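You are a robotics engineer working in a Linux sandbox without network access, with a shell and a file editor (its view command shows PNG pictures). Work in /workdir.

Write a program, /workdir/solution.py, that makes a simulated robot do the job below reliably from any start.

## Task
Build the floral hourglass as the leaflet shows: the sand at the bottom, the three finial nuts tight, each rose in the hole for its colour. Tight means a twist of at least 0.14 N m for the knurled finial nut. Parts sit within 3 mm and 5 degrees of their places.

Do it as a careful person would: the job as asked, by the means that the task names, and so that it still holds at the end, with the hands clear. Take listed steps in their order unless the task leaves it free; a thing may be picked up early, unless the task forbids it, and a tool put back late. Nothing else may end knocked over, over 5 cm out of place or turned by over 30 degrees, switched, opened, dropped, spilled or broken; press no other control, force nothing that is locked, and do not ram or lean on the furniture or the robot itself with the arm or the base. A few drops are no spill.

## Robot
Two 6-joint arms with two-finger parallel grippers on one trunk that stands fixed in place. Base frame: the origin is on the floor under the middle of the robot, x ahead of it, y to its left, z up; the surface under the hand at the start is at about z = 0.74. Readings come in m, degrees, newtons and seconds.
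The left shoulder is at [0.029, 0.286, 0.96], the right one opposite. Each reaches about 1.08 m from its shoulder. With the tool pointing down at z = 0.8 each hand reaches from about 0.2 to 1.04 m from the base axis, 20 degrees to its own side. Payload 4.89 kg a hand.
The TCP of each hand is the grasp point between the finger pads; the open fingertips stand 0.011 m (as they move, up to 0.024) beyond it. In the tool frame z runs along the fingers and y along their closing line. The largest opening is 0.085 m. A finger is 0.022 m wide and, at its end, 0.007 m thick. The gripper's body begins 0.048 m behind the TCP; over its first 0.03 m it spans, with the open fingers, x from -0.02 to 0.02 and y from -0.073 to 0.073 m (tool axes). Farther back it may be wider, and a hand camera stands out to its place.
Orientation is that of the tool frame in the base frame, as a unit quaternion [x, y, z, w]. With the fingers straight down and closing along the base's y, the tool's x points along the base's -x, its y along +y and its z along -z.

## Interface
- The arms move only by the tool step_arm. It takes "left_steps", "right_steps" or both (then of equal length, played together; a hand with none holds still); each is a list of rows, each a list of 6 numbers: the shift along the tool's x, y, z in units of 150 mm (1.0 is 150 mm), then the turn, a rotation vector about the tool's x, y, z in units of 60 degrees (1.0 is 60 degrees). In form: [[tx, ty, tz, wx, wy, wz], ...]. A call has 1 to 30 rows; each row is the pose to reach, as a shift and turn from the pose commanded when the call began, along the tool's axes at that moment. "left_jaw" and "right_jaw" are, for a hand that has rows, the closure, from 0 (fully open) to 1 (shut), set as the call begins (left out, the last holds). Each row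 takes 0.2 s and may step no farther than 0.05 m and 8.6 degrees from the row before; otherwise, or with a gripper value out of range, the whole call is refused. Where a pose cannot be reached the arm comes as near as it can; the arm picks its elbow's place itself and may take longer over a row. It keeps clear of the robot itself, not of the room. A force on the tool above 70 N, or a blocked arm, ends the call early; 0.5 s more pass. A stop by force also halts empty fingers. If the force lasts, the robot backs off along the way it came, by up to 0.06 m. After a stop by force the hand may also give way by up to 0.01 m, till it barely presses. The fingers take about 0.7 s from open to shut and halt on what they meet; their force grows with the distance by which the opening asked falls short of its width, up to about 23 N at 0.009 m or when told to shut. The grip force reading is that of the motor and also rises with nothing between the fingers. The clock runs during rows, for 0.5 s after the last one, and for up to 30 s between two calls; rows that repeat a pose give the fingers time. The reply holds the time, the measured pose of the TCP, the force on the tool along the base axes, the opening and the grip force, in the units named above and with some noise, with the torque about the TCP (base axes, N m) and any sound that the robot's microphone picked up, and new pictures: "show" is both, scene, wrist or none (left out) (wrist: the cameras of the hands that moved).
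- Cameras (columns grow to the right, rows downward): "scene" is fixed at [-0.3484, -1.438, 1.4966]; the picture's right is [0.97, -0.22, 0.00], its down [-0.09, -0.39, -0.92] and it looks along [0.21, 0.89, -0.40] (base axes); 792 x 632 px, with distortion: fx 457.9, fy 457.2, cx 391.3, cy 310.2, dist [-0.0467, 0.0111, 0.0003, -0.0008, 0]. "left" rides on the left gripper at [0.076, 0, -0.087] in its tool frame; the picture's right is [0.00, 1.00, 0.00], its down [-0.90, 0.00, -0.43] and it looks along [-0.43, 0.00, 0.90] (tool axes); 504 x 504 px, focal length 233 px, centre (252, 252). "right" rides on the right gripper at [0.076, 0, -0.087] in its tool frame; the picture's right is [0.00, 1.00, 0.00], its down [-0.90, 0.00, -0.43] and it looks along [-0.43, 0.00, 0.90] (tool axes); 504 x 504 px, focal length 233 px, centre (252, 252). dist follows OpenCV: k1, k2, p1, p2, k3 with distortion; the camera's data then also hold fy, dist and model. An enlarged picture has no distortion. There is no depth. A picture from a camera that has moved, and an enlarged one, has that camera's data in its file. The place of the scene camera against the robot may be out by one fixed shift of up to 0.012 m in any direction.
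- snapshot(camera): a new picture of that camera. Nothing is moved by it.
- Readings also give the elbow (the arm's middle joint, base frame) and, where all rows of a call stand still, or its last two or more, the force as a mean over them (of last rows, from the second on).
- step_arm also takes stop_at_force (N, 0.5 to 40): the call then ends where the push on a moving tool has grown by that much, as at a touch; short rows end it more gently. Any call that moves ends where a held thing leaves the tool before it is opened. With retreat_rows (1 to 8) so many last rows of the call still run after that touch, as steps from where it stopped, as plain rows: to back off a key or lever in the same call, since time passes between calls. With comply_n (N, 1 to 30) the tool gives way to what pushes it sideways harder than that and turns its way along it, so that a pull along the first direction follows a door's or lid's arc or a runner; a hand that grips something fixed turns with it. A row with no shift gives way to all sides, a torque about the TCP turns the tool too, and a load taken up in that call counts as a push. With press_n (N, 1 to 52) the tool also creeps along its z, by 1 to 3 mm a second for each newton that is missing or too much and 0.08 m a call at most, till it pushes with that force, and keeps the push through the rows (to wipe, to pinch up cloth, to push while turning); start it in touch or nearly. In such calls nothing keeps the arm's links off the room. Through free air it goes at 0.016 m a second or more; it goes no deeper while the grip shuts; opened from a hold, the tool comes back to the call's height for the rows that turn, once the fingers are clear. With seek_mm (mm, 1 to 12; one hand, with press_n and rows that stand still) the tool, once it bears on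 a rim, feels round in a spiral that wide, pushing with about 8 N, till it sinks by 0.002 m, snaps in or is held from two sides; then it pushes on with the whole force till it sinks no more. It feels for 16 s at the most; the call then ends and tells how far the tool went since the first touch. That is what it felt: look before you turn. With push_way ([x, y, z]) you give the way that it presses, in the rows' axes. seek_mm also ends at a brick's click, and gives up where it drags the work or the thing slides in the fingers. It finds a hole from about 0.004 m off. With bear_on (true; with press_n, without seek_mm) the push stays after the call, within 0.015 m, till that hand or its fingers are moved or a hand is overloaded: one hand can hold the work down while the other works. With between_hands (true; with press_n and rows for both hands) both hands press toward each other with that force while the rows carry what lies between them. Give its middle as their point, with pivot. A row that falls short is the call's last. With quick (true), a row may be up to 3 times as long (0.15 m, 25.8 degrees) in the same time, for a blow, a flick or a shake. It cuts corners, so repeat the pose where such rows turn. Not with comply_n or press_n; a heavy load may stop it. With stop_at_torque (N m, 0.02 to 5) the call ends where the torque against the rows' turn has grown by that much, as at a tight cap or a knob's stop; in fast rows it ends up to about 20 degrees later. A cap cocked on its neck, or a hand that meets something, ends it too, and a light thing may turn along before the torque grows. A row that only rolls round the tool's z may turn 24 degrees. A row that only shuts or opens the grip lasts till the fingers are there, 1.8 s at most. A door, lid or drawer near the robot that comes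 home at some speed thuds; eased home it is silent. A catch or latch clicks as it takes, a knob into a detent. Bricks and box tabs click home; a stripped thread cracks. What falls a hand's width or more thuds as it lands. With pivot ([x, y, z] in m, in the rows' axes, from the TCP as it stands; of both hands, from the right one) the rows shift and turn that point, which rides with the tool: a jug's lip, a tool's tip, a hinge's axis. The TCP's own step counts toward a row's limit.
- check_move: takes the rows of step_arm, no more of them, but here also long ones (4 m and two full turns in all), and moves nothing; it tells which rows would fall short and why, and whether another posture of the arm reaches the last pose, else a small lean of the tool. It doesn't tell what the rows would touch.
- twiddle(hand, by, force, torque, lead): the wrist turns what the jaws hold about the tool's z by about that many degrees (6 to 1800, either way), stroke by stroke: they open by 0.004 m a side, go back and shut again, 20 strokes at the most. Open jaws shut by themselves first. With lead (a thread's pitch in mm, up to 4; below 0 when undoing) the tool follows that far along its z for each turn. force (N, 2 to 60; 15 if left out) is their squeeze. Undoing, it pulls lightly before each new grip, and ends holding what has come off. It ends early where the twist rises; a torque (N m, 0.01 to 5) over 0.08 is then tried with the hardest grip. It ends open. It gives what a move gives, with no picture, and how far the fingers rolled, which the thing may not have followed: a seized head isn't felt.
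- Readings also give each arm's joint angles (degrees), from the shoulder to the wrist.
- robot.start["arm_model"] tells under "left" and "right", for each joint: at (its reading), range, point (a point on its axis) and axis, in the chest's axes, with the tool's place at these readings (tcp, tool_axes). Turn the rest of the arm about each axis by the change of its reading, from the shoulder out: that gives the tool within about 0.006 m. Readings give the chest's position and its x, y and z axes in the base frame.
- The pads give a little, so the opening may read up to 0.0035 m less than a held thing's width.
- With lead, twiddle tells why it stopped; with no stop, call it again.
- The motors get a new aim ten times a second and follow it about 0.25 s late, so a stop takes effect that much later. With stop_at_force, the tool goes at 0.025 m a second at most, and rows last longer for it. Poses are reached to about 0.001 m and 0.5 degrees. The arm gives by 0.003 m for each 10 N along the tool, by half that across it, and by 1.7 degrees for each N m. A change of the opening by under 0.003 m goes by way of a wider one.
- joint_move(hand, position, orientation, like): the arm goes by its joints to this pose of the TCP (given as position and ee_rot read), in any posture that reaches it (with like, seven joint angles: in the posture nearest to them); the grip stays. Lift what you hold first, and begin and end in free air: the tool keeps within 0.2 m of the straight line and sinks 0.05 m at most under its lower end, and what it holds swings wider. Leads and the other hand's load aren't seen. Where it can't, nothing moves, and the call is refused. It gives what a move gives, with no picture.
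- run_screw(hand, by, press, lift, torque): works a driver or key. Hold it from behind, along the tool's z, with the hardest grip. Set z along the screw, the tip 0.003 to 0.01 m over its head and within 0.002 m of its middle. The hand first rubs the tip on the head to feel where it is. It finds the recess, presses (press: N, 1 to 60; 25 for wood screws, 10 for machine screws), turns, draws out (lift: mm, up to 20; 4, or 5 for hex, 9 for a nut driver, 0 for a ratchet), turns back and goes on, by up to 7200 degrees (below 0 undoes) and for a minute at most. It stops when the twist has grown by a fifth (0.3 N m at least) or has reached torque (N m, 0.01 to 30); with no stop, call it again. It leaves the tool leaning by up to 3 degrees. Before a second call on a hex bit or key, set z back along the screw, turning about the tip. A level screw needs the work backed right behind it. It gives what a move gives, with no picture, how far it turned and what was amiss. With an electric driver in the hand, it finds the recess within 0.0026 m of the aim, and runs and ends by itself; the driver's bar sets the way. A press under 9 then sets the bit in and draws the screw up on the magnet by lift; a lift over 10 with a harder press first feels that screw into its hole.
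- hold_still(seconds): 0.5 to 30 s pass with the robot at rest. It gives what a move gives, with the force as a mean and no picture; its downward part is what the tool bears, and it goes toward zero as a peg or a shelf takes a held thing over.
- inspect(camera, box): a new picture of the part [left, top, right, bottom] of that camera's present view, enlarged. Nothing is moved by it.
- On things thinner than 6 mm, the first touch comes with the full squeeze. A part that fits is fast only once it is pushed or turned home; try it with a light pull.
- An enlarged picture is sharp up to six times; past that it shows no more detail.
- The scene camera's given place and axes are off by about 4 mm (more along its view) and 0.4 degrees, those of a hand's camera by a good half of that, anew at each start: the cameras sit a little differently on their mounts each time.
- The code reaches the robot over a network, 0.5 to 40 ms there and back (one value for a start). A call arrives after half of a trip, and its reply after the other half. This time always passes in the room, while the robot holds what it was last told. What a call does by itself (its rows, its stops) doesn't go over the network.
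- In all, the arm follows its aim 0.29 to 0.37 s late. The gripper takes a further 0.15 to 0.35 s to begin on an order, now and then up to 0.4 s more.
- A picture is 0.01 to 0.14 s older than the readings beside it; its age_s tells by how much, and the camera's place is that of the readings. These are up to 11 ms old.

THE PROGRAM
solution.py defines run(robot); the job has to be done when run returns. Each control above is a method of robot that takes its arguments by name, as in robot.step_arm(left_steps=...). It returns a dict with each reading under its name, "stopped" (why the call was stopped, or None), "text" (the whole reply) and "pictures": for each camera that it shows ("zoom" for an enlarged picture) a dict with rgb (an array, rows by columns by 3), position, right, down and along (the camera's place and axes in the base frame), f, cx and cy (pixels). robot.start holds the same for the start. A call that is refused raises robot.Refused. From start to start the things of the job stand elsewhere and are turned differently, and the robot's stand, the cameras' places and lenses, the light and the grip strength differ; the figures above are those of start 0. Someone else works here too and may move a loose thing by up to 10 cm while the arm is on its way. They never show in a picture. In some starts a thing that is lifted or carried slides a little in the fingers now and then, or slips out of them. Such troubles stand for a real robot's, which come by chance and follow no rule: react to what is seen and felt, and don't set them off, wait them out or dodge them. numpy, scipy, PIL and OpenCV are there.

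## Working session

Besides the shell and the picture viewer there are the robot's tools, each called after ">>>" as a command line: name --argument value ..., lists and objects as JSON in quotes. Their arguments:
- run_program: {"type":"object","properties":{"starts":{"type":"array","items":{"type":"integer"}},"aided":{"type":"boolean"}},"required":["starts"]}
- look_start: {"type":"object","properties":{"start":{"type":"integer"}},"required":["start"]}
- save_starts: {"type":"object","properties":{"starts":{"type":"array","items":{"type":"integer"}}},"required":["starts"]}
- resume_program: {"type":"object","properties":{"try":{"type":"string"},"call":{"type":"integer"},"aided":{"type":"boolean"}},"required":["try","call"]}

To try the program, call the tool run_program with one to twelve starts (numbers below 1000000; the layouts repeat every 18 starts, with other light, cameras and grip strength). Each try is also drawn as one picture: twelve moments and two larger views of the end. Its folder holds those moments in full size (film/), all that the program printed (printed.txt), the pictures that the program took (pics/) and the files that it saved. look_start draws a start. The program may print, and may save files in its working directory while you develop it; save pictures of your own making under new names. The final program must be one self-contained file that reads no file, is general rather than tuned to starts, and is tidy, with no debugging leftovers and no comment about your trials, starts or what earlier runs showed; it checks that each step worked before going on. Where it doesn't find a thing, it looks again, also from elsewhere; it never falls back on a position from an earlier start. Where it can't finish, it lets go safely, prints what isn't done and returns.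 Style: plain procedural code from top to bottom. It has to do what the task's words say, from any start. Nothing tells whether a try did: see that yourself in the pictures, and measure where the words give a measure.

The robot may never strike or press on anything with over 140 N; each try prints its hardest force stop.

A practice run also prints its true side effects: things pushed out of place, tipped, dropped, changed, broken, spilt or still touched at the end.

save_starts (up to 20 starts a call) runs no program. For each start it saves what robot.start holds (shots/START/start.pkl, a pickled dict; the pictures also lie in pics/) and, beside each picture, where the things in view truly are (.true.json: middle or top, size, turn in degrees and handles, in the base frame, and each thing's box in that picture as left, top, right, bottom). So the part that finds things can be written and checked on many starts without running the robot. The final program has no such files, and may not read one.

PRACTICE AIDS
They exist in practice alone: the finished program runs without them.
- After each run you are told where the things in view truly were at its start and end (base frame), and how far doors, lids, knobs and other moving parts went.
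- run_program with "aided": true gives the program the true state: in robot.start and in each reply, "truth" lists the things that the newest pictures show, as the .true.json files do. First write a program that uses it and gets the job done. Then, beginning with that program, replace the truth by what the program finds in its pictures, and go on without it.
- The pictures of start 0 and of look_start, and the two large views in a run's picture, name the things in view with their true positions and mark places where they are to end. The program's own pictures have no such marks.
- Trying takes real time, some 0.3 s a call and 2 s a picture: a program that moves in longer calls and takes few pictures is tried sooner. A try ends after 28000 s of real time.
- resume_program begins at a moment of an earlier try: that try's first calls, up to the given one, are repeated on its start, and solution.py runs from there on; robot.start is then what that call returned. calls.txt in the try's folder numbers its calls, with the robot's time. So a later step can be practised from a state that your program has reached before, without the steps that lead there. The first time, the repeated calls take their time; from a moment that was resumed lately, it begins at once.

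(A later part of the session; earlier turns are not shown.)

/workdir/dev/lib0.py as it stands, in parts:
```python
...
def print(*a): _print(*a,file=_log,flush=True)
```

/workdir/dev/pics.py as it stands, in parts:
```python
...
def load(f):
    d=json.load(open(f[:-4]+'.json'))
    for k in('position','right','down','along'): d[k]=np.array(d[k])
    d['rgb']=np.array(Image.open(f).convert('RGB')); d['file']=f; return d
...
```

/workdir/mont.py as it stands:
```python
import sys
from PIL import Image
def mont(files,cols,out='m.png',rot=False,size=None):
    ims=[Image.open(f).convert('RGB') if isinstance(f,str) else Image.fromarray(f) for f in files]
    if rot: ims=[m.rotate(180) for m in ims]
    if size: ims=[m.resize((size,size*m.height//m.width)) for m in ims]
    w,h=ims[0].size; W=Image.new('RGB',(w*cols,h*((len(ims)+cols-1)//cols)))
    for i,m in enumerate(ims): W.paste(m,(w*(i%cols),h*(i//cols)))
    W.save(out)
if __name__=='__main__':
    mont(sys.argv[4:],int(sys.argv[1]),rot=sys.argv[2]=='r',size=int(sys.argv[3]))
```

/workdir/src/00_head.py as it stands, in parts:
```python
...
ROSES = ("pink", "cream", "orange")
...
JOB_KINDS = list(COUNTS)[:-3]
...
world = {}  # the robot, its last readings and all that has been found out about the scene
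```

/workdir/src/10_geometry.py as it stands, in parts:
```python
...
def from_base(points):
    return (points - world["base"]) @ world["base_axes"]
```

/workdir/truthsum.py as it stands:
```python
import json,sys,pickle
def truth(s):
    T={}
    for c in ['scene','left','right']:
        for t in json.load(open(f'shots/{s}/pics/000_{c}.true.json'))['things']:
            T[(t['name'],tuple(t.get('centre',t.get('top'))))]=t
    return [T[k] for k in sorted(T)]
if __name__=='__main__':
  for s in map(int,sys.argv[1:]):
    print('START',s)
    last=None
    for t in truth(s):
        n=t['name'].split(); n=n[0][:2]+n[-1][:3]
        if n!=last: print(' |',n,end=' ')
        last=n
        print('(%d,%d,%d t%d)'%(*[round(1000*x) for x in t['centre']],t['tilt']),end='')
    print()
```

```bash
cd /workdir && ls runs | tail -16; ls runs/013_start9 runs/013_start1 2>/dev/null; grep -n "STEP" runs/013_start9/log.txt | head -20; awk 'NR>=95 && NR<=150' runs/013_start9/log.txt | cut -c1-190
```

```text
011_start8
011_start9
012_start0
012_start4
013_start10
013_start12
013_start14
013_start15
013_start16
013_start17
013_start2
013_start3
013_start6
013_start7
013_start8
013_start9
runs/013_start9:
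calls.txt
film
film.png
log.txt
pics
printed.txt
solution.py
views.pkl
116: 117.4 STEP glass [777.9 -50.1 825.3]
177: 219.3 STEP cup [777.9 -50.1 875.3]
215: 261.1 STEP sleeve [821.9 -50.  795.5]
261: 317.3 STEP sleeve [755.8 -12.  795.5]
306: 372.1 STEP sleeve [755.9 -88.2 795.5]
344: 419.1 STEP bead [821.9 -50.  826.4]
389: 470.4 STEP bead [755.8 -12.  826.4]
436: 527.5 STEP bead [755.9 -88.2 826.4]
556: 642.1 STEP sleeve [821.9 -50.  857.4]
601: 694.4 STEP sleeve [755.8 -12.  857.4]
645: 743.8 STEP sleeve [755.9 -88.2 857.4]
688: 792.9 STEP plate [777.9 -50.1 894.3]
728: 835.2 STEP nut [821.9 -50.  897.3]
826:1004.7 STEP nut [755.8 -12.  897.3]
1242:1755.3 STEP nut [755.9 -88.2 897.3]
 117.4   found holder(658.0,-315.4,759.9 t0/-139 s0.83)
 117.4   found sleeve(609.3,166.6,771.0 t0/177 s0.82)
 117.4   found plate(818.7,265.3,774.1 t0/-169 s0.78)
 117.4   found sleeve(684.4,89.9,770.5 t0/-94 s0.77)
 117.4   found nut(683.4,-104.2,760.4 t0/-68 s0.76)
 117.4   found pink(892.5,-380.7,756.4 t56/-161 s0.75)
 117.4   found sleeve(624.8,13.8,769.6 t0/25 s0.75)
 117.4   found nut(570.1,-126.6,748.7 t121/-148 s0.50)
 117.4   found nut(567.1,-200.0,754.8 t0/37 s0.43)
 117.4   found stub(647.9,-220.5,750.3 t0/-64 s0.88)
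 117.4   found pin(713.4,310.2,754.7 t0/-105 s0.88)
 117.4   found pin(648.3,309.9,754.4 t0/-28 s0.87)
 117.4   found pin(713.5,260.1,754.9 t0/-159 s0.86)
 117.4   found pin(648.3,259.8,754.7 t0/146 s0.86)
 117.4   found pin(648.5,209.8,754.7 t0/-96 s0.86)
 117.4   found stub(647.8,-170.4,750.2 t0/-112 s0.85)
 117.4   found stub(647.8,-120.4,750.3 t0/173 s0.84)
 117.4   found stub(648.4,119.9,751.2 t0/131 s0.84)
 117.4   found stub(648.5,69.7,751.6 t0/179 s0.81)
 117.4   found stub(648.4,19.7,751.2 t0/172 s0.77)
 117.4   found pin(713.5,210.0,754.9 t0/-102 s0.76)
 117.4 STEP glass [777.9 -50.1 825.3]
 117.4     route 2 20 -119.32
 150.2       . 60 l 10 {'left_jaw': 0.0} [940.2 160.1 888.2] F [-0.7, -0.5, 0.0] Tz 0.0 gap 85.0 j7 7.4 
 150.2       v 37 l
 150.2     route 2 20 -1.02
 152.9       . 62 l 5 {'left_jaw': 0.0} [940.9  19.4 887. ] F [-0.4, -0.6, 0.4] Tz 0.01 gap 85.0 j7 15.9 
 152.9       v 38 l
 152.9   look glass(952.6,89.8,786.9 t59/2 s0.90) -> glass(952.7,89.3,786.0 t61/2 s0.81) -0.82 [37, 38]
 152.9   plan left -14.14 ((80, 0, 0), 3.8, 1.4, -11.3) lean 23.85 {'centre': array([777.6, 155.4, 804.7]), 'tilt': 12, 'entry': 0, 'release': 0, 'cost': 9}
 152.9     route 2 20 -18.28
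 156.4       . 64 l 5 {'left_jaw': 0.22} [985.5  95.8 870. ] F [0.1, -0.3, -0.5] Tz 0.01 gap 66.5 j7 7.7 
 156.4       v 39 l
 156.4   last look glass(952.7,89.7,786.2 t61/2 s0.83) 0.84 39
 158.1       . 66 l 2 {} [982.8  92.3 868.3] F [-0.1, 0.3, 1.2] Tz 0.03 gap 66.5 j7 7.9 
 162.1       . 67 l 16 {'stop_at_force': 5} [981.4  94.3 812.6] F [-0.5, -0.3, -0.5] Tz 0.04 gap 66.5 j7 7.8 
 164.7       . 68 l 1 {'left_jaw': 1.0} [981.4  94.3 812.8] F [0.3, -0.3, -1.1] Tz -0.01 gap 48.9 j7 7.8 
 164.7   gripped 48.9 50 [-1.3  1.1 -0.7]
 166.3       . 69 l 4 {'stop_at_force': 12} [980.2  93.5 824.9] F [0.0, -0.4, -0.8] Tz 0.05 gap 48.9 j7 7.9 
 167.8       . 70 l 3 {} [981.7  93.2 867.2] F [-0.5, 0.0, -2.3] Tz 0.02 gap 48.9 j7 7.9 
 167.8   deliver -2.36 120.08
 167.8     route 2 20 0.0
 170.8       . 71 l 11 {} [778.5 159.4 881.6] F [0.0, -0.3, -0.8] Tz -0.04 gap 48.9 j7 -40.3 
 172.8       . 72 l 2 {} [776.3 156.4 879.1] F [0.5, -0.2, -1.8] Tz 0.0 gap 48.9 j7 -39.9 
 173.9       . 73 l 2 {} [778.  157.  877.9] F [-0.6, 0.1, 0.0] Tz 0.0 gap 48.9 j7 -40.5 
 175.2       . 74 l 2 {} [778.  157.  879.4] F [-0.3, 0.3, -0.4] Tz -0.02 gap 48.9 j7 -40.2 
 178.4       . 75 l 19 {'stop_at_force': 3.5} [775.8 156.6 844.5] F [0.3, -0.1, -1.2] Tz -0.02 gap 48.9 j7 -39.9 stopped in row 12 (left hand): the force on the tool changed by as much as wa
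 180.0       . 76 l 1 {'left_jaw': 0.33} [775.8 156.6 844.5] F [0.6, -0.3, 0.4] Tz 0.05 gap 56.8 j7 -39.9 
 182.3       . 77 l 4 {} [776.7 155.9 898.1] F [0.3, -0.4, -0.5] Tz 0.02 gap 56.8 j7 -39.8 
 182.3     route 2 20 -5.27
 185.9       . 78 l 14 {'left_jaw': 0.0} [827.1 224.3 893.8] F [-0.4, 0.4, 0.1] Tz -0.01 gap 85.6 j7 4.2 
 185.9       v 40 l
 185.9     route 2 20 -0.97
 188.0       . 80 l 5 {'left_jaw': 0.0} [823.5  81.3 893.7] F [-0.6, -0.2, 0.0] Tz 0.0 gap 85.6 j7 14.9 
 188.0       v 41 l
 188.0   look glass(775.8,155.0,805.1 t12/-60 s0.83) -> glass(771.5,163.7,800.7 t2/-1 s0.87) -1.21 [40, 41]
```

```bash
cd /workdir && grep -n " 71\b\| 72\b\| 73\b\| 74\b" runs/013_start9/calls.txt | head -6 | cut -c1-400; sed -n 215,345p runs/013_start9/log.txt | grep -v " v \|route" | cut -c1-150 | sed 's/stopped in row/SIR/; s/  */ /g' | cut -c1-135 | head -75; cat runs/013_start10/printed.txt | tail -3; ls runs/013_start10
```

```text
 261.1 STEP sleeve [821.9 -50. 795.5]
 264.7 . 127 r 11 {'right_jaw': 0.0} [ 643.3 -284.1 1007.5] F [0.6, -0.5, 0.1] Tz 0.01 gap 85.0 j7 -69.9 
 267.5 . 128 l 10 {'left_jaw': 0.0} [704.7 159.6 869.8] F [-0.3, -0.6, -0.6] Tz 0.0 gap 85.1 j7 11.3 
 269.5 . 130 l 5 {'left_jaw': 0.0} [702. 20.8 868.2] F [-0.3, 0.2, -1.1] Tz 0.03 gap 85.1 j7 23.2 
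 269.5 look sleeve(684.4,89.9,770.5 t0/-94 s0.77) -> sleeve(684.1,89.7,770.9 t0/-118 s0.89) -0.7 [54, 55]
 269.5 plan left -3.21 ((-16, 0, -7), 12.0, 2.0, -1.2) lean 16.19 direct
 273.2 . 132 l 9 {'left_jaw': 0.65} [685.7 91.4 859.5] F [-0.2, 0.2, 0.7] Tz -0.01 gap 30.2 j7 -25.2 
 273.2 last look sleeve(684.0,89.8,771.0 t0/-159 s0.88) 0.89 56
 274.7 . 134 l 2 {} [683.1 90.2 858.1] F [0.4, -0.2, -0.3] Tz -0.06 gap 30.2 j7 -24.8 
 275.9 . 135 l 2 {} [682.5 91.5 858.2] F [0.2, -0.2, -0.9] Tz 0.01 gap 30.2 j7 -24.8 
 279.7 . 136 l 15 {'stop_at_force': 5} [682.3 90.8 805.8] F [-0.8, -0.3, 0.0] Tz 0.02 gap 30.2 j7 -25.1 
 281.3 . 137 l 1 {'left_jaw': 1.0} [683.2 90.6 805.8] F [0.0, -1.5, 0.3] Tz 0.0 gap 13.2 j7 -25.1 
 281.3 gripped 13.2 13.6 [ 0.6 -0.7 2. ]
 282.9 . 138 l 4 {'stop_at_force': 12} [682.7 90.8 817.3] F [0.3, -0.2, 0.3] Tz 0.0 gap 13.2 j7 -25.1 
 284.2 . 139 l 3 {} [682.2 92.1 862.8] F [0.0, -0.8, 0.9] Tz 0.03 gap 13.2 j7 -25.2 
 284.2 deliver -1.26 0.08
 290.3 . 140 l 23 {} [821.5 -52. 969.3] F [0.4, 0.1, 0.2] Tz 0.0 gap 13.2 j7 -155.5 
 290.3 held [(array([-0.7, -0.7, -0.6]), np.float64(1.4), [0.39, 0.81]), (array([-0.8, -0.8, -0.6]), np.float64(1.1), [0.38, 0.84])] [5
 292.0 . 143 l 2 {} [823.4 -50.6 956.2] F [-0.3, 0.1, -0.4] Tz 0.02 gap 13.2 j7 -156.2 
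 293.2 . 144 l 2 {} [823.4 -50.7 956.1] F [-0.5, -0.4, -0.7] Tz 0.03 gap 13.2 j7 -155.7 
 296.1 . 146 l 24 {'stop_at_force': 4} [823.3 -50.9 951.1] F [-0.4, -1.0, 0.8] Tz -0.04 gap 13.2 j7 -156.2 SIR 5 (left hand): the for
 297.3 slide False 121.76 entry 120.0 [-1. 0. 0.]
 298.7 . 148 l 3 {} [823. -50.8 953. ] F [0.1, -0.5, -0.5] Tz -0.02 gap 13.2 j7 -155.7 
 300.4 . 149 l 22 {'stop_at_force': 5} [824.6 -50.3 951.2] F [-0.8, 0.0, 0.4] Tz -0.01 gap 13.2 j7 -155.7 SIR 5 (left hand): the forc
 302.5 slide False 121.37 entry 120.0 [-0.9 -0.1 0. ]
 303.8 . 151 l 3 {} [825.2 -50.5 953.5] F [0.0, -0.1, -0.6] Tz -0.04 gap 13.2 j7 -155.8 
 307.8 . 152 l 22 {'stop_at_force': 6} [823.4 -49.8 901.5] F [-1.0, -2.1, 0.2] Tz -0.03 gap 13.2 j7 -156.3 SIR 16 (left hand): the fo
 309.0 slide False 71.56 entry 120.0 [-1. -2.7 -0. ]
 310.4 . 154 l 3 {} [823.1 -50.5 903.4] F [-0.7, -1.6, 1.4] Tz -0.01 gap 13.2 j7 -155.8 
 312.7 . 155 l 8 {'stop_at_force': 8} [823. -51. 875.4] F [1.4, 2.9, 0.9] Tz 0.03 gap 13.2 j7 -155.7 
 313.9 slide True 45.26 entry 120.0 [0.3 2.4 0. ]
 315.7 . 157 l 1 {'left_jaw': 0.75} [822.5 -52.2 875.4] F [-0.2, 0.0, -0.3] Tz 0.03 gap 21.1 j7 -155.7 
 317.3 . 158 l 4 {} [823.2 -50. 928.4] F [0.2, 0.7, -0.7] Tz -0.01 gap 21.1 j7 -155.8 
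 317.3 seated [(array([-0.3, 0.4, 0.7]), 0.66), (array([-0.6, 0.4, -0. ]), 0.91)] [59, 60]
 317.3 STEP sleeve [755.8 -12. 795.5]
 325.6 . 161 l 28 {'left_jaw': 0.0} [677.4 260.2 860.1] F [-0.9, 1.1, -0.4] Tz -0.02 gap 85.3 j7 2.4 
 327.6 . 163 l 5 {'left_jaw': 0.0} [681.5 400.7 856.3] F [1.1, 0.3, 0.1] Tz -0.01 gap 85.3 j7 -10.9 
 327.6 look sleeve(628.2,330.7,770.1 t0/79 s0.85) -> sleeve(627.8,330.8,771.4 t0/-114 s0.87) -0.19 [61, 62]
 327.6 plan left -0.75 ((0, 0, 0), 12.0, 0.0, -0.7) lean 0.26 direct
 329.8 . 165 l 4 {'left_jaw': 0.65} [625. 331.1 857.6] F [-0.1, -0.2, 0.3] Tz 0.03 gap 28.8 j7 10.5 
 329.8 last look sleeve(627.9,331.0,771.5 t0/-131 s0.88) 0.89 63
 331.2 . 167 l 2 {} [628. 330.2 858.7] F [-0.4, -1.5, -0.2] Tz 0.0 gap 28.8 j7 10.6 
 335.2 . 168 l 16 {'stop_at_force': 5} [628.7 331.3 802.7] F [-0.5, -0.1, -0.2] Tz 0.01 gap 28.8 j7 10.5 
 337.3 . 169 l 1 {'left_jaw': 1.0} [628.7 331.3 802.8] F [0.3, 0.1, 0.6] Tz 0.01 gap 13.8 j7 10.5 
 337.3 gripped 13.8 13.6 [ 0.7 0.3 -0.2]
 338.9 . 170 l 4 {'stop_at_force': 12} [629.3 330.8 813.9] F [-0.9, 0.2, 0.1] Tz 0.02 gap 13.8 j7 10.6 
 340.3 . 171 l 3 {} [628.9 332.1 858.9] F [0.2, 0.4, -0.8] Tz 0.0 gap 13.8 j7 10.4 
 340.3 deliver -0.77 120.08
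 343.5 . 172 l 12 {} [756.4 -11.2 970.8] F [-0.1, 1.1, 0.2] Tz 0.01 gap 13.8 j7 -37.8 
 343.5 held [(array([ 1. , -0.2, -0.3]), np.float64(0.4), [0.56, 0.82]), (array([ 1. , -0.2, -0.3]), np.float64(0.4), [0.56, 0.82])] [6
 345.4 . 175 l 2 {} [756.2 -14.5 951.1] F [-0.4, 0.3, -0.5] Tz -0.01 gap 13.8 j7 -37.3 
 346.6 . 176 l 2 {} [756.5 -13.7 953.3] F [0.4, -0.3, -0.5] Tz -0.03 gap 13.8 j7 -37.1 
 347.8 . 177 l 2 {} [757.1 -14.6 952.2] F [0.4, 0.5, 0.0] Tz 0.03 gap 13.8 j7 -37.3 
 349.0 . 178 l 2 {} [756.2 -14.4 953.3] F [0.4, 0.6, 0.4] Tz -0.02 gap 13.8 j7 -37.4 
 352.2 . 180 l 24 {'stop_at_force': 4} [757.2 -13. 947.5] F [0.4, -0.1, -0.2] Tz -0.02 gap 13.8 j7 -37.6 SIR 6 (left hand): the forc
 353.4 slide False 121.02 entry 120.0 [0.1 0.7 0. ]
 355.3 . 182 l 3 {} [757.5 -13. 949.3] F [-0.5, 0.2, 0.2] Tz -0.02 gap 13.8 j7 -37.6 
 358.8 . 183 l 22 {'stop_at_force': 5} [756.9 -12.8 907.9] F [-0.9, -0.1, 0.0] Tz 0.0 gap 13.8 j7 -37.0 SIR 14 (left hand): the force
 360.0 slide False 81.43 entry 120.0 [-3. -0.1 0. ]
 361.4 . 185 l 3 {} [757. -12.4 909.7] F [-1.8, -1.4, 0.1] Tz 0.03 gap 13.8 j7 -37.6 
 363.4 . 186 l 10 {'stop_at_force': 6} [755.9 -12.3 888. ] F [0.9, -0.3, -0.7] Tz 0.0 gap 13.8 j7 -37.5 SIR 7 (left hand): the force 
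 364.6 slide False 61.73 entry 120.0 [ 0.5 -0.1 0. ]
 365.9 . 188 l 3 {} [755.9 -12.7 890.5] F [0.5, 0.2, -0.3] Tz -0.01 gap 13.8 j7 -37.0 
 367.9 . 189 l 6 {'stop_at_force': 8} [756.4 -13.4 871.9] F [1.9, 2.5, 0.6] Tz -0.01 gap 13.8 j7 -37.5 
 369.1 slide True 45.35 entry 120.0 [1.5 2.6 0. ]
 370.5 . 191 l 1 {'left_jaw': 0.74} [755.6 -13.4 871.5] F [0.2, 0.1, 0.7] Tz -0.01 gap 21.8 j7 -37.5 
 372.1 . 192 l 4 {} [752.8 -13.4 927.4] F [0.7, -0.5, -0.1] Tz 0.01 gap 21.8 j7 -37.4 
 372.1 seated [(array([-0.3, 0.4, -0.1]), 0.63), (array([-0.8, 0.5, -0.1]), 0.75)] [66, 67]
 372.1 STEP sleeve [755.9 -88.2 795.5]
 376.3 . 195 l 11 {'left_jaw': 0.0} [565.3 306.5 849.7] F [0.0, 0.4, 0.2] Tz 0.01 gap 85.3 j7 -62.5 
 378.4 . 197 l 5 {'left_jaw': 0.0} [677.1 375. 850.8] F [-0.2, -0.2, -0.5] Tz 0.03 gap 85.3 j7 -68.5 
 378.4 look sleeve(595.2,382.8,762.8 t0/-11 s0.86) -> sleeve(594.9,382.9,762.0 t0/-151 s0.79) -1.05 [68, 69]
 378.4 plan left -2.21 ((16, 0, -3.5), 12.0, 1.1, -1.1) lean 15.97 direct
 384.0 . 199 l 19 {'left_jaw': 0.65} [593.4 374.9 844.7] F [-0.6, 0.0, 0.7] Tz 0.01 gap 29.6 j7 71.5 
 384.0 last look sleeve(595.0,383.0,762.3 t0/-154 s0.84) 0.86 70
log.txt
pics
printed.txt
solution.py
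views.pkl
```

```bash
cd /workdir && sed -n '1,3p;172,180p' runs/013_start9/calls.txt | cut -c1-420; ls dev; cat runs/013_start10/log.txt | tail -3 | cut -c1-200
```

```text
1 1.8 s step_arm
2 1.9 s snapshot
3 1.9 s snapshot
172 343.5 s step_arm
173 343.7 s inspect
174 344.0 s inspect
175 345.4 s step_arm
176 346.6 s step_arm
177 347.8 s step_arm
178 349.0 s step_arm
179 350.2 s hold_still
180 352.2 s step_arm
cal.pkl
debug.py
dry.py
ed.py
lib0.py
load.py
mkworld.py
pics.py
pv.py
show.sh
sum.py
w0.pkl
w1.pkl
w10.pkl
w11.pkl
w13.pkl
w16.pkl
w2.pkl
w4.pkl
w5.pkl
w7.pkl
w8.pkl
w9.pkl
world0.pkl
world1.pkl
world10.pkl
world11.pkl
world13.pkl
world16.pkl
world2.pkl
world4.pkl
world5.pkl
world7.pkl
world8.pkl
world9.pkl
x_cal.py
x_part.py
x_scan.py
  53.8       v 36 r
  53.8 calibrated 0.97 [478.1 -50.4 773.1] 0.02 [array([-0. ,  2.2, -9.3,  0.2,  0.2,  0.1,  0.3,  0.6, -0.3, -0. ]), array([ 0.4, -1.1, -4.6,  0. ,  0.1, -0.2, -0.1, -0.6,  0.3, -0. ])]
  53.8 board [-180.  -409.5  120.   409.5]
```

```bash
cd /workdir && cp solution.py dev/solution_013.py && cat > solution.py <<'E'
import numpy as np
from scipy.spatial.transform import Rotation as Ro
def run(robot):
    out=open('m.txt','w')
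    h='left'
    r=robot.start
    cmd=np.array(r[h+'_position'])*1000; R=Ro.from_quat(r[h+'_ee_rot']).as_matrix()
    def go(tag,d,n=1,rest=1,**k):
        nonlocal cmd
        d=np.array(d,float)
        rows=[list(d*(i+1)/n@R/150)+[0,0,0] for i in range(n)]; rows+=[rows[-1]]*rest
        r=robot.step_arm(left_steps=rows,**k); cmd=cmd+d
        p=np.array(r[h+'_position'])*1000
        e=np.degrees(Ro.from_matrix(Ro.from_quat(r[h+'_ee_rot']).as_matrix()@R.T).as_rotvec())
        print(tag,d,n,rest,np.round(p-cmd,1),np.round(e,2),file=out,flush=True)
    def hold():
        r=robot.hold_still(seconds=1.0); p=np.array(r[h+'_position'])*1000
        print('hold',np.round(p-cmd,1),file=out,flush=True)
    go('big',[100,-150,-20],5,2)
    hold()
    for i in range(3): go('zero',[0,0,0],1,1)
    for i in range(4): go('x.3',[0.3,0,0],1,1)
    for i in range(4): go('x1',[1,0,0],1,1)
    for i in range(4): go('x-1',[-1,0,0],1,1)
    for i in range(3): go('y1 r5',[0,1,0],1,5)
    for i in range(3): go('z-5',[0,0,-5],1,1)
    hold()
    for i in range(4): go('z-5 saf',[0,0,-5],3,2,stop_at_force=5)
    for i in range(3): go('z+20',[0,0,20],2,2)
    for i in range(3): go('z-20',[0,0,-20],10,2)
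    for i in range(3): go('z+20',[0,0,20],2,8)
E
(for i in $(seq 1 20); do sleep 3; ps -eo rss,pcpu,args --sort=-rss | head -4 | cut -c1-120; done > /tmp/ps.txt 2>&1 &) ; true
```

```text
(no output)
```

>>> run_program --starts '[9]'

```text
start 9: the program ran to its end; ended at 56 s after 37 calls; force stops 0; side effects: none; picture: runs/014_start9/film.png
truly, at the start (base frame, m): sand glass middle [0.953, 0.09, 0.786], turned -53.0 degrees; brass top cup middle [0.833, -0.25, 0.764], turned -90.0 degrees; fluted pillar sleeve middle [0.603, 0.296, 0.771], turned -15.0 degrees; fluted pillar sleeve middle [0.625, 0.014, 0.771], turned 69.0 degrees; large pearl bead middle [0.712, 0.196, 0.757], turned -8.0 degrees; fluted pillar sleeve middle [0.684, 0.09, 0.771], turned -63.0 degrees; fluted pillar sleeve middle [0.628, 0.331, 0.771], turned -163.0 degrees; large pearl bead middle [0.733, 0.345, 0.757], turned 142.0 degrees; fluted pillar sleeve middle [0.595, 0.383, 0.762], turned 3.0 degrees; fluted pillar sleeve middle [0.609, 0.167, 0.771], turned -43.0 degrees; large pearl bead middle [0.684, -0.028, 0.757], turned 69.0 degrees; marble top plate middle [0.818, 0.265, 0.775], turned -90.0 degrees; pink silk rose head middle [0.909, -0.115, 0.752], turned 52.0 degrees; cream silk rose head middle [0.602, -0.058, 0.761], turned 0.0 degrees; pink silk rose head middle [0.893, -0.38, 0.757], turned -63.0 degrees; cream silk rose head middle [0.803, -0.481, 0.752], turned -126.0 degrees
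truly, at the end (base frame, m): sand glass middle [0.953, 0.09, 0.786], turned -53.0 degrees; brass top cup middle [0.833, -0.25, 0.764], turned -90.0 degrees; fluted pillar sleeve middle [0.603, 0.296, 0.771], turned -15.0 degrees; fluted pillar sleeve middle [0.625, 0.014, 0.771], turned 69.0 degrees; large pearl bead middle [0.712, 0.196, 0.757], turned -8.0 degrees; fluted pillar sleeve middle [0.684, 0.09, 0.771], turned -63.0 degrees; fluted pillar sleeve middle [0.628, 0.331, 0.771], turned -163.0 degrees; large pearl bead middle [0.733, 0.345, 0.757], turned 142.0 degrees; fluted pillar sleeve middle [0.595, 0.383, 0.762], turned 3.0 degrees; fluted pillar sleeve middle [0.609, 0.167, 0.771], turned -43.0 degrees; large pearl bead middle [0.684, -0.028, 0.757], turned 69.0 degrees; marble top plate middle [0.818, 0.265, 0.775], turned -90.0 degrees; pink silk rose head middle [0.909, -0.115, 0.752], turned 52.0 degrees; cream silk rose head middle [0.602, -0.058, 0.761], turned 0.0 degrees; pink silk rose head middle [0.893, -0.38, 0.757], turned -63.0 degrees; cream silk rose head middle [0.803, -0.481, 0.752], turned -126.0 degrees
```

```bash
cd /workdir && cat runs/014_start9/m.txt; sed -n 20,28p /tmp/ps.txt
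```

```text
big [ 100. -150.  -20.] 5 2 [ 2.  -0.1  1.1] [0. 0. 0.]
hold [1.9 0.  1.1]
zero [0. 0. 0.] 1 1 [1.9 0.  1. ] [0. 0. 0.]
zero [0. 0. 0.] 1 1 [1.9 0.  1. ] [0. 0. 0.]
zero [0. 0. 0.] 1 1 [1.9 0.  1.1] [0. 0. 0.]
x.3 [0.3 0.  0. ] 1 1 [1.6 0.  1.1] [0. 0. 0.]
x.3 [0.3 0.  0. ] 1 1 [ 1.3  0.1 -0.1] [0. 0. 0.]
x.3 [0.3 0.  0. ] 1 1 [1.  0.1 0. ] [0. 0. 0.]
x.3 [0.3 0.  0. ] 1 1 [ 0.5 -0.9 -0.1] [0. 0. 0.]
x1 [1. 0. 0.] 1 1 [-0.2  0.1 -1.1] [0. 0. 0.]
x1 [1. 0. 0.] 1 1 [ 0.1  0.5 -0.2] [0. 0. 0.]
x1 [1. 0. 0.] 1 1 [ 0.   0.3 -1.1] [0. 0. 0.]
x1 [1. 0. 0.] 1 1 [ 0.4  0.7 -0.1] [0. 0. 0.]
x-1 [-1.  0.  0.] 1 1 [ 1.  -0.1  0. ] [0. 0. 0.]
x-1 [-1.  0.  0.] 1 1 [ 0.5 -0.7  0. ] [0. 0. 0.]
x-1 [-1.  0.  0.] 1 1 [ 0.6 -0.3  0. ] [0. 0. 0.]
x-1 [-1.  0.  0.] 1 1 [ 0.8  0.3 -0.2] [0. 0. 0.]
y1 r5 [0. 1. 0.] 1 5 [ 1.1 -0.2  0. ] [0. 0. 0.]
y1 r5 [0. 1. 0.] 1 5 [0.7 0.3 0.2] [0. 0. 0.]
y1 r5 [0. 1. 0.] 1 5 [ 0.2  0.6 -0.3] [0. 0. 0.]
z-5 [ 0.  0. -5.] 1 1 [0.4 0.2 0. ] [0. 0. 0.]
z-5 [ 0.  0. -5.] 1 1 [ 0.4  0.3 -0.7] [0. 0. 0.]
z-5 [ 0.  0. -5.] 1 1 [ 0.6  0.3 -0.6] [0. 0. 0.]
hold [ 0.6  0.3 -0.5]
z-5 saf [ 0.  0. -5.] 3 2 [ 0.4  0.4 -0.5] [0. 0. 0.]
z-5 saf [ 0.  0. -5.] 3 2 [-0.5  0.9 -0.4] [0. 0. 0.]
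z-5 saf [ 0.  0. -5.] 3 2 [-0.5  0.8  0.4] [0. 0. 0.]
z-5 saf [ 0.  0. -5.] 3 2 [ 0.  -0.6  0.1] [0. 0. 0.]
z+20 [ 0.  0. 20.] 2 2 [-0.5 -1.6  0.8] [0. 0. 0.]
z+20 [ 0.  0. 20.] 2 2 [-0.7 -0.5  0.2] [0. 0. 0.]
z+20 [ 0.  0. 20.] 2 2 [-0.1  0.4  0.3] [0. 0. 0.]
z-20 [  0.   0. -20.] 10 2 [-0.2 -0.8  0. ] [0. 0. 0.]
z-20 [  0.   0. -20.] 10 2 [ 0.9 -0.1 -0.3] [0. 0. 0.]
z-20 [  0.   0. -20.] 10 2 [-0.5 -0.1 -0.2] [0. 0. 0.]
z+20 [ 0.  0. 20.] 2 8 [ 0.6 -0.7 -0.3] [0. 0. 0.]
z+20 [ 0.  0. 20.] 2 8 [ 0.3 -0.6  1.1] [0. 0. 0.]
z+20 [ 0.  0. 20.] 2 8 [ 1.  -0.8  0.8] [0. 0. 0.]
 3968  0.0 ps -eo rss,pcpu,args --sort=-rss
  RSS %CPU COMMAND
13732  0.5 /process_api --firecracker-init --addr 0.0.0.0:2024 --max-ws-buffer-size 32768 --block-local-connections --lo
 3968  0.0 ps -eo rss,pcpu,args --sort=-rss
  RSS %CPU COMMAND
13732  0.5 /process_api --firecracker-init --addr 0.0.0.0:2024 --max-ws-buffer-size 32768 --block-local-connections --lo
 3884  0.0 ps -eo rss,pcpu,args --sort=-rss
```

```bash
cd /workdir && cat dev/load.py | head -50; python3 - <<'E'
import pickle
f=open('runs/013_start9/views.pkl','rb')
for i in range(70):
    x=pickle.load(f)
    if x[0]=='view' and i%9==0: print(x[4]['left_ee_rot'],x[4]['right_ee_rot'],x[3],x[2]['along'],x[2]['position'])
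E
```

```text
import glob,sys,pickle,time
sys.path.insert(0,'/workdir')
from mont import mont
import numpy as np
np.set_printoptions(precision=2,suppress=True,linewidth=200)
for _f in sorted(glob.glob('/workdir/src/*.py')):
    exec(compile(open(_f).read(),_f,'exec'))
def log(*a): print(*[round(float(x),2) if isinstance(x,(float,np.floating)) else x for x in a])
def reset():
    world['mount']={h:np.zeros(10) for h in HANDS}; world['cast']={h:vec(5,0,.2) for h in HANDS}
def old_view(h,p):
    M=np.array([p['right'],p['down'],p['along']]); c=np.array([[0,1,0],[-0.9028,0,-0.43],[-0.43,0,0.9028]])
    R=M.T@c; pos=np.array(p['position'])-R@[0.076,0,-0.087]
    o='left' if h=='right' else 'right'
    r={h+'_position':pos,h+'_ee_rot':Rotation.from_matrix(R).as_quat(),h+'_finger_gap':0.085,o+'_position':[0,0,3],o+'_ee_rot':[0,1,0,0],o+'_finger_gap':0.085}
    return make_view(p,h,r)
def read_run(path):
    """views by id (lazily made) and world dumps"""
    V={};W=[]
    f=open(f'/workdir/runs/{path}/views.pkl','rb')
    while True:
        try: x=pickle.load(f)
        except Exception: break
        if x[0]=='view': V[x[1]]=x[2:]
        else: W.append(x[1:])
    return V,W
def mk(V,i):
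    pic,h,r=V[i]; pic=dict(pic); pic['rgb']=cv2.imdecode(pic['rgb'],1); v=make_view(pic,h,r); v['id']=i; return v
def draw(v,parts,box=None,scale=1):
    im=cv2.resize(v['rgb'],None,fx=scale,fy=scale,interpolation=cv2.INTER_CUBIC)
    for p in parts:
        for pts,n,c in part_edges(v,p,60):
            for a in (project(v,pts)+.5)*scale-.5:
                x,y=np.int32(a.round()); im[y,x]=(0,255,255)
    return im
def crop(v,p,size=160):
    c=project(v,p['centre']); r=pixels_per_mm(v,p['centre'])*(length(hull_points(p)-p['centre']).max()+5); s=size/2/r
    g=(np.arange(size)-size/2)/s; im=sample(v['rgb'],np.dstack(np.meshgrid(g,g))+c).copy()
    for pts,n,_ in part_edges(v,p,60):
        for a in (project(v,pts)-c)*s+size/2:
            x,y=np.clip(np.int32(a.round()),0,size-1); im[y,x]=(0,255,255)
    return im
def desc(p): return '%s(%.1f,%.1f,%.1f t%.0f/%.0f s%.2f)'%(p['kind'],*p['centre'],angle(axis_of(p),UP),bearing(axis_of(p)),p.get('score',0))
KIND={'sand glass':'glass','brass top cup':'cup','fluted pillar sleeve':'sleeve','large pearl bead':'bead','marble top plate':'plate','pink silk rose head':'pink','cream silk rose head':'cream','orange silk rose head':'orange','knurled finial nut':'nut'}
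from truthsum import truth as _truth
STARTS=(0,1,2,4,5,7,8,9,10,11,13,16)
def setup(s):
    global log
    V,W=read_run(f'011_start{s}'); world.update(pickle.load(open('/workdir/dev/cal.pkl','rb'))[s]); world.update(parts=[],placed=[],fixed=np.zeros((0,4)))
    S=[mk(V,i) for i in range(3,21)]; l=log; log=lambda *a:0; find_board(S); log=l
[0.0, 0.996, 0.0, 0.087] [0.001, 0.996, 0.001, 0.087] left [ 5.805e-01 -8.000e-04 -8.143e-01] [0.5335 0.2208 1.2134]
[-0.001, 0.999, 0.001, 0.034] [-0.001, 0.999, -0.001, 0.035] right [ 0.492  -0.001  -0.8706] [ 0.719  -0.1343  1.1822]
[-0.001, 0.998, 0.001, 0.07] [0.002, 0.998, 0.001, 0.069] left [ 0.5516  0.0025 -0.8341] [0.815  0.3743 1.183 ]
[0.131, 0.991, 0.002, 0.0] [-0.474, 0.824, 0.153, 0.27] left [ 0.4157 -0.1088 -0.903 ] [ 0.7038 -0.0324  1.0479]
[0.498, 0.867, 0.0, 0.002] [-0.475, 0.823, 0.153, 0.27] right [ 0.4441  0.7601 -0.4744] [ 0.5841 -0.3813  1.0297]
[0.473, 0.824, -0.154, 0.271] [0.0, 1.0, 0.002, -0.003] right [ 0.4253  0.0037 -0.9051] [ 0.7025 -0.0514  1.0011]
[0.991, 0.002, 0.137, -0.007] [-0.474, 0.825, 0.153, 0.268] right [ 0.4433  0.7591 -0.4767] [ 0.5868 -0.3812  1.034 ]
```

```bash
cd /workdir && sed -n 436,556p runs/013_start9/log.txt | grep -v " v \|route\| \. " | cut -c1-170 | sed 's/  */ /g' | head -24; python3 dev/sum.py 013_start3 | tail -7; awk '/STEP cream/{c++} c>=2' runs/013_start3/log.txt | grep " \. " | python3 -c "
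import sys,re
for l in sys.stdin:
    f=[float(x) for x in l.split(' F [')[1].split(']')[0].split(',')]
    if max(map(abs,f))>3 or 'stopped' in l: print(re.sub(' +',' ',l)[:150].strip())"
```

```text
 527.5 STEP bead [755.9 -88.2 826.4]
 534.3 look bead(712.4,196.0,756.4 t0/-62 s0.86) -> bead(711.8,195.7,757.3 t0/-58 s0.93) -0.16 [89, 90]
 534.3 plan left -1.51 ((0, 0, 0), 6.3, 0.2, -0.7) lean 0.02 direct
 538.4 last look bead(711.9,195.8,757.1 t0/-84 s0.87) 0.84 91
 546.2 gripped 0.0 20.6 [-1. -0.4 0. ]
 547.9 SETBACK the fingers missed the bead
 553.4 look bead(711.8,195.7,757.4 t0/-58 s0.93) -> bead(711.9,195.4,755.5 t0/-56 s0.03) -1.92 [92, 93]
 553.4 SEARCH
 579.8 found cream(803.0,-481.0,751.9 t62/-63 s0.92)
 579.8 found orange(626.9,-155.8,760.1 t64/-176 s0.92)
 579.8 found bead(658.6,148.3,757.0 t0/-69 s0.91)
 579.8 found sleeve(603.3,296.0,770.8 t0/-146 s0.89)
 579.8 found cream(571.7,-94.1,750.4 t66/-178 s0.86)
 579.8 found plate(818.4,265.1,774.9 t0/-161 s0.86)
 579.8 found sleeve(625.0,13.9,770.5 t0/108 s0.85)
 579.8 found sleeve(609.2,167.0,770.8 t0/-139 s0.85)
 579.8 found pink(909.4,-115.6,750.1 t62/-69 s0.84)
 579.8 found pink(892.2,-380.6,756.5 t56/-162 s0.78)
 579.8 found nut(683.2,-104.0,760.1 t0/-85 s0.77)
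 579.8 found nut(570.2,-126.6,747.8 t118/-149 s0.65)
 579.8 found nut(567.3,-199.8,751.4 t0/-176 s0.54)
 579.8 SETBACK the bead is not where it was
 601.2 look bead(658.6,148.3,757.0 t0/-69 s0.91) -> bead(658.4,148.2,757.7 t0/-102 s0.94) 0.28 [112, 113]
 601.2 plan left -1.38 ((0, 0, 0), 6.0, 0.1, -0.7) lean 0.03 direct
 827 nut [t0 .93 r-2] h(-0.4,-0.7,-0.1|2|2,7) F5 th1.85 /4.5 /3.5 /3.2 /2.8 /1.4 tw1.2:0! s8,8 F5@478
 958 nut [t0 .87 r-3] h(-0.8,-0.1,-0.2|0|4,5) F9 th0.31 h(0.1,0.1,-0.1|0|3,5) F5(-0,2) th6.41 /3.4 /2.1 /1.2 /0.8 /-0.0 tw0.8:219! s8,7 
1139 pink [t65 .72 r-16S] [t65 .93 r-3] h(0.1,-0.1,-0.6|1|9,8) F0 s5,4 
1234 cream [t63 .82 r-4] h(-0.8,1.8,-0.5|3|6,4,7) F0 s8,4 
1292 cream [t63 .69 r-3] h(0.8,-1.2,0.2|2|9,9,7) F0 s4,2 
1346 pink [t65 .78 r-4] h(0.4,0.9,0.5|1|9,8,7) F20 F20 F20 F20 h(0.2,-0.1,-0.2|0|8,9,7) F1 s8,5 
1427 orang [t77 .85 r-3] h(0,-0.4,1|0|7,6) F19(-1,-1) F-0 s5,5 F1@753 end 1483.5       . 763 r
1339.5 . 674 r 18 {'stop_at_force': 4} [ 504.2 -162.9 798.3] F [0.0, 0.7, 0.8] Tz 0.02 gap 39.2 j7 -153.4 stopped in row 15 (right hand): the force on
1342.3 . 676 r 7 {'stop_at_force': 7} [ 504.1 -163. 798.3] F [-0.2, -0.3, 0.2] Tz -0.04 gap 39.2 j7 -153.4 stopped in row 5 (right hand): the force on
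1385.5 . 703 r 19 {'stop_at_force': 4} [ 451.6 -140.9 822.4] F [0.1, -0.3, 0.3] Tz 0.05 gap 38.1 j7 60.3 stopped in row 6 (right hand): the force on t
1389.7 . 706 r 16 {'stop_at_force': 5} [ 451.3 -140.9 822.4] F [0.2, 0.6, 0.6] Tz 0.0 gap 38.1 j7 59.9 stopped in row 4 (right hand): the force on the
1394.0 . 709 r 16 {'stop_at_force': 6} [ 451.1 -141. 822.5] F [0.3, 0.4, 0.2] Tz 0.06 gap 38.1 j7 60.3 stopped in row 5 (right hand): the force on the
1398.4 . 712 r 16 {'stop_at_force': 8} [ 450.9 -141.1 822.5] F [0.3, 0.2, 0.7] Tz 0.0 gap 38.1 j7 59.9 stopped in row 5 (right hand): the force on the
1420.9 . 726 r 19 {'stop_at_force': 4} [ 451.5 -142.9 802.9] F [0.6, -0.1, -0.3] Tz 0.0 gap 38.1 j7 60.1 stopped in row 16 (right hand): the force on
1423.9 . 728 r 7 {'stop_at_force': 7} [ 451.4 -142.9 802.9] F [-0.3, 0.2, 0.0] Tz 0.01 gap 38.1 j7 60.1 stopped in row 6 (right hand): the force on th
1466.4 . 753 r 19 {'stop_at_force': 4} [463.6 -50.7 953. ] F [-0.9, 0.8, 0.7] Tz 0.02 gap 38.8 j7 27.6 stopped in row 8 (right hand): the force on the
1472.2 . 756 r 15 {'stop_at_force': 5} [462.3 -51.1 934.3] F [-0.1, -0.9, 0.8] Tz -0.01 gap 38.8 j7 27.9 stopped in row 12 (right hand): the force on
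1475.4 . 758 r 7 {'stop_at_force': 7} [462.1 -51.1 934.2] F [0.0, -0.2, 1.2] Tz -0.01 gap 38.8 j7 27.9 stopped in row 6 (right hand): the force on the
```

```bash
cd /workdir && tail -12 dev/load.py; cat dev/mkworld.py; cat dev/dry.py; cat > /tmp/b.py <<'E'
exec(open('/workdir/dev/load.py').read())
ims=[]
for s in (0,1,2,4,5,7,8,9):
    world.update(pickle.load(open(f'/workdir/dev/w{s}.pkl','rb')))
    F=world['fixed']; P=F[F[:,3]==5][:,:3]; L=from_base(P)
    im=np.zeros((400,400,3),np.uint8)
    for p in L[np.argsort(L[:,2])]:
        c=cv2.applyColorMap(np.uint8([[np.clip((p[2]+33)*1.5,0,255)]]),cv2.COLORMAP_JET)[0,0][::-1]
        cv2.circle(im,(int(200-p[1]/4),int(300-p[0]/4)),1,c.tolist(),-1)
    for q in world['parts']:
        if q['kind'] in JOB_KINDS:
            p=from_base(q['centre']); cv2.circle(im,(int(200-p[1]/4),int(300-p[0]/4)),4 if q['kind'] in ROSES else 2,(255,255,255),1)
    ims.append(im[100:])
from PIL import Image
Image.fromarray(np.vstack([np.hstack(ims[:4]),np.hstack(ims[4:])])).save('/workdir/m.png')
E
export OMP_NUM_THREADS=1 OPENBLAS_NUM_THREADS=1; python3 /tmp/b.py
```

```text
    return im
def desc(p): return '%s(%.1f,%.1f,%.1f t%.0f/%.0f s%.2f)'%(p['kind'],*p['centre'],angle(axis_of(p),UP),bearing(axis_of(p)),p.get('score',0))
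KIND={'sand glass':'glass','brass top cup':'cup','fluted pillar sleeve':'sleeve','large pearl bead':'bead','marble top plate':'plate','pink silk rose head':'pink','cream silk rose head':'cream','orange silk rose head':'orange','knurled finial nut':'nut'}
from truthsum import truth as _truth
STARTS=(0,1,2,4,5,7,8,9,10,11,13,16)
def setup(s):
    global log
    V,W=read_run(f'011_start{s}'); world.update(pickle.load(open('/workdir/dev/cal.pkl','rb'))[s]); world.update(parts=[],placed=[],fixed=np.zeros((0,4)))
    S=[mk(V,i) for i in range(3,21)]; l=log; log=lambda *a:0; find_board(S); log=l
    T=[(KIND[t['name']],np.array(t['centre'])*1000,t['tilt']) for t in _truth(s)]
    if s==10: T+=[('sleeve',vec(262,281,762),0),('bead',vec(276,238,748),0)]
    return V,S,T
exec(open('/workdir/dev/load.py').read())
log=lambda *a:0
for s in map(int,sys.argv[1:]):
    old=pickle.load(open(f'/workdir/dev/world{s}.pkl','rb'))
    V,S,T=setup(s); world['base']=world['base']+0.6*UP; world['shoulder']=old['shoulder']; world['work_side']=0
    t=time.time(); take_stock(spot_parts(S,COUNTS,(-260,-540),(260,560)))
    world['fixed']=np.vstack([old['fixed'],fixtures()])
    print(s,round(time.time()-t),[sum(p['kind']==k for p in world['parts']) for k in COUNTS],flush=True)
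    pickle.dump(dict(world),open(f'/workdir/dev/w{s}.pkl','wb'))
"""kinematic dry run of the planner"""
exec(open('/workdir/dev/load.py').read())
import os
VERB=os.environ.get('V')
def log(*a):
    if VERB or a[0]=='NO ROUTE': print(*a)
def dump(*a): pass
ROWS=[0]
def setpose(h,p,R,gap=None):
    r=world['reply']; r[h+'_position']=(p-world['mount'][h][7:])/1000; r[h+'_ee_rot']=Rotation.from_matrix(R).as_quat()
    a=posture(h,p,R); r[h+'_joint angles']=[a[0] if a else 0]
    if gap is not None: r[h+'_finger_gap']=gap/1000
def play(paths,rest=2,gaps=None,**o):
    for h,p in paths.items(): setpose(h,*p[-1],(gaps or {}).get(h)); ROWS[0]+=len(p)+rest+2.5
    return True
def close_up(*a): return {}
for s in map(int,sys.argv[1:]):
    world.clear(); world.update(pickle.load(open(f'/workdir/dev/w{s}.pkl','rb'))); world['reply']={}; ROWS[0]=0
    for h in HANDS: setpose(h,*watch_post(h),85)
    t0=time.time(); out=[]
    for seat in seats():
        kind=seat['kind']
        for k in range(3):
          try:
            part=next_part(kind); h=nearer_hand(part['centre']); make_way(h); near_views(h,part['centre'],extent(kind)+50,part)
            world['work_side']=from_base(seat['centre'])[1]; t=time.time(); plan=plan_pick(part,seat); t=time.time()-t
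            if not plan: out.append('NOPLAN '+desc(part)); forget(part); break
            h=plan['hand']; make_way(h); travel(h,plan['position']+APPROACH*UP,plan['axes'],gap=plan['gap'])
            forget(part); held=world['held']=dict(as_held(part,plan['position'],plan['axes']),hand=h,width=plan['width']); setpose(h,*pose(h),plan['width'])
            direct=plan['target'] is seat
            if direct and kind in ROSES:
                held_view=lambda c:0; measure_held=lambda v:0; show_rose(seat)
            side=hover(plan['target'],plan['target']['entry']+22)
            if plan['merit']<-3.5 or t>3: out.append('%s t%.0f %s m%.1f %s lean%.0f %s side%.0f %.0fs'%(kind,angle(axis_of(part),UP),h[0],plan['merit'],str(plan['why']).replace('np.float64','').replace(' ',''),angle(plan['axes'][:,2],-UP),'D' if direct else 'S%d'%plan['target']['tilt'],side,t))
            p,R=delivery(held,plan['target'],side); setpose(h,p+(plan['target']['release']+APPROACH)*UP,R,plan['width']+8)
            if direct: break
            world['parts'].append(carried(held,p,R))
            if plan['target']['tilt']<20: world['parts'][-1]['axes']=np.eye(3)
          except RuntimeError as e: out.append('ERR %s %s'%(kind,e)); break
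        world['placed'].append(make_part(kind,seat['centre']))
    print('==',s,'cpu %.0f travel %.0f'%(time.time()-t0,ROWS[0]*.2)); print('\n'.join('   '+o for o in out),flush=True)
```

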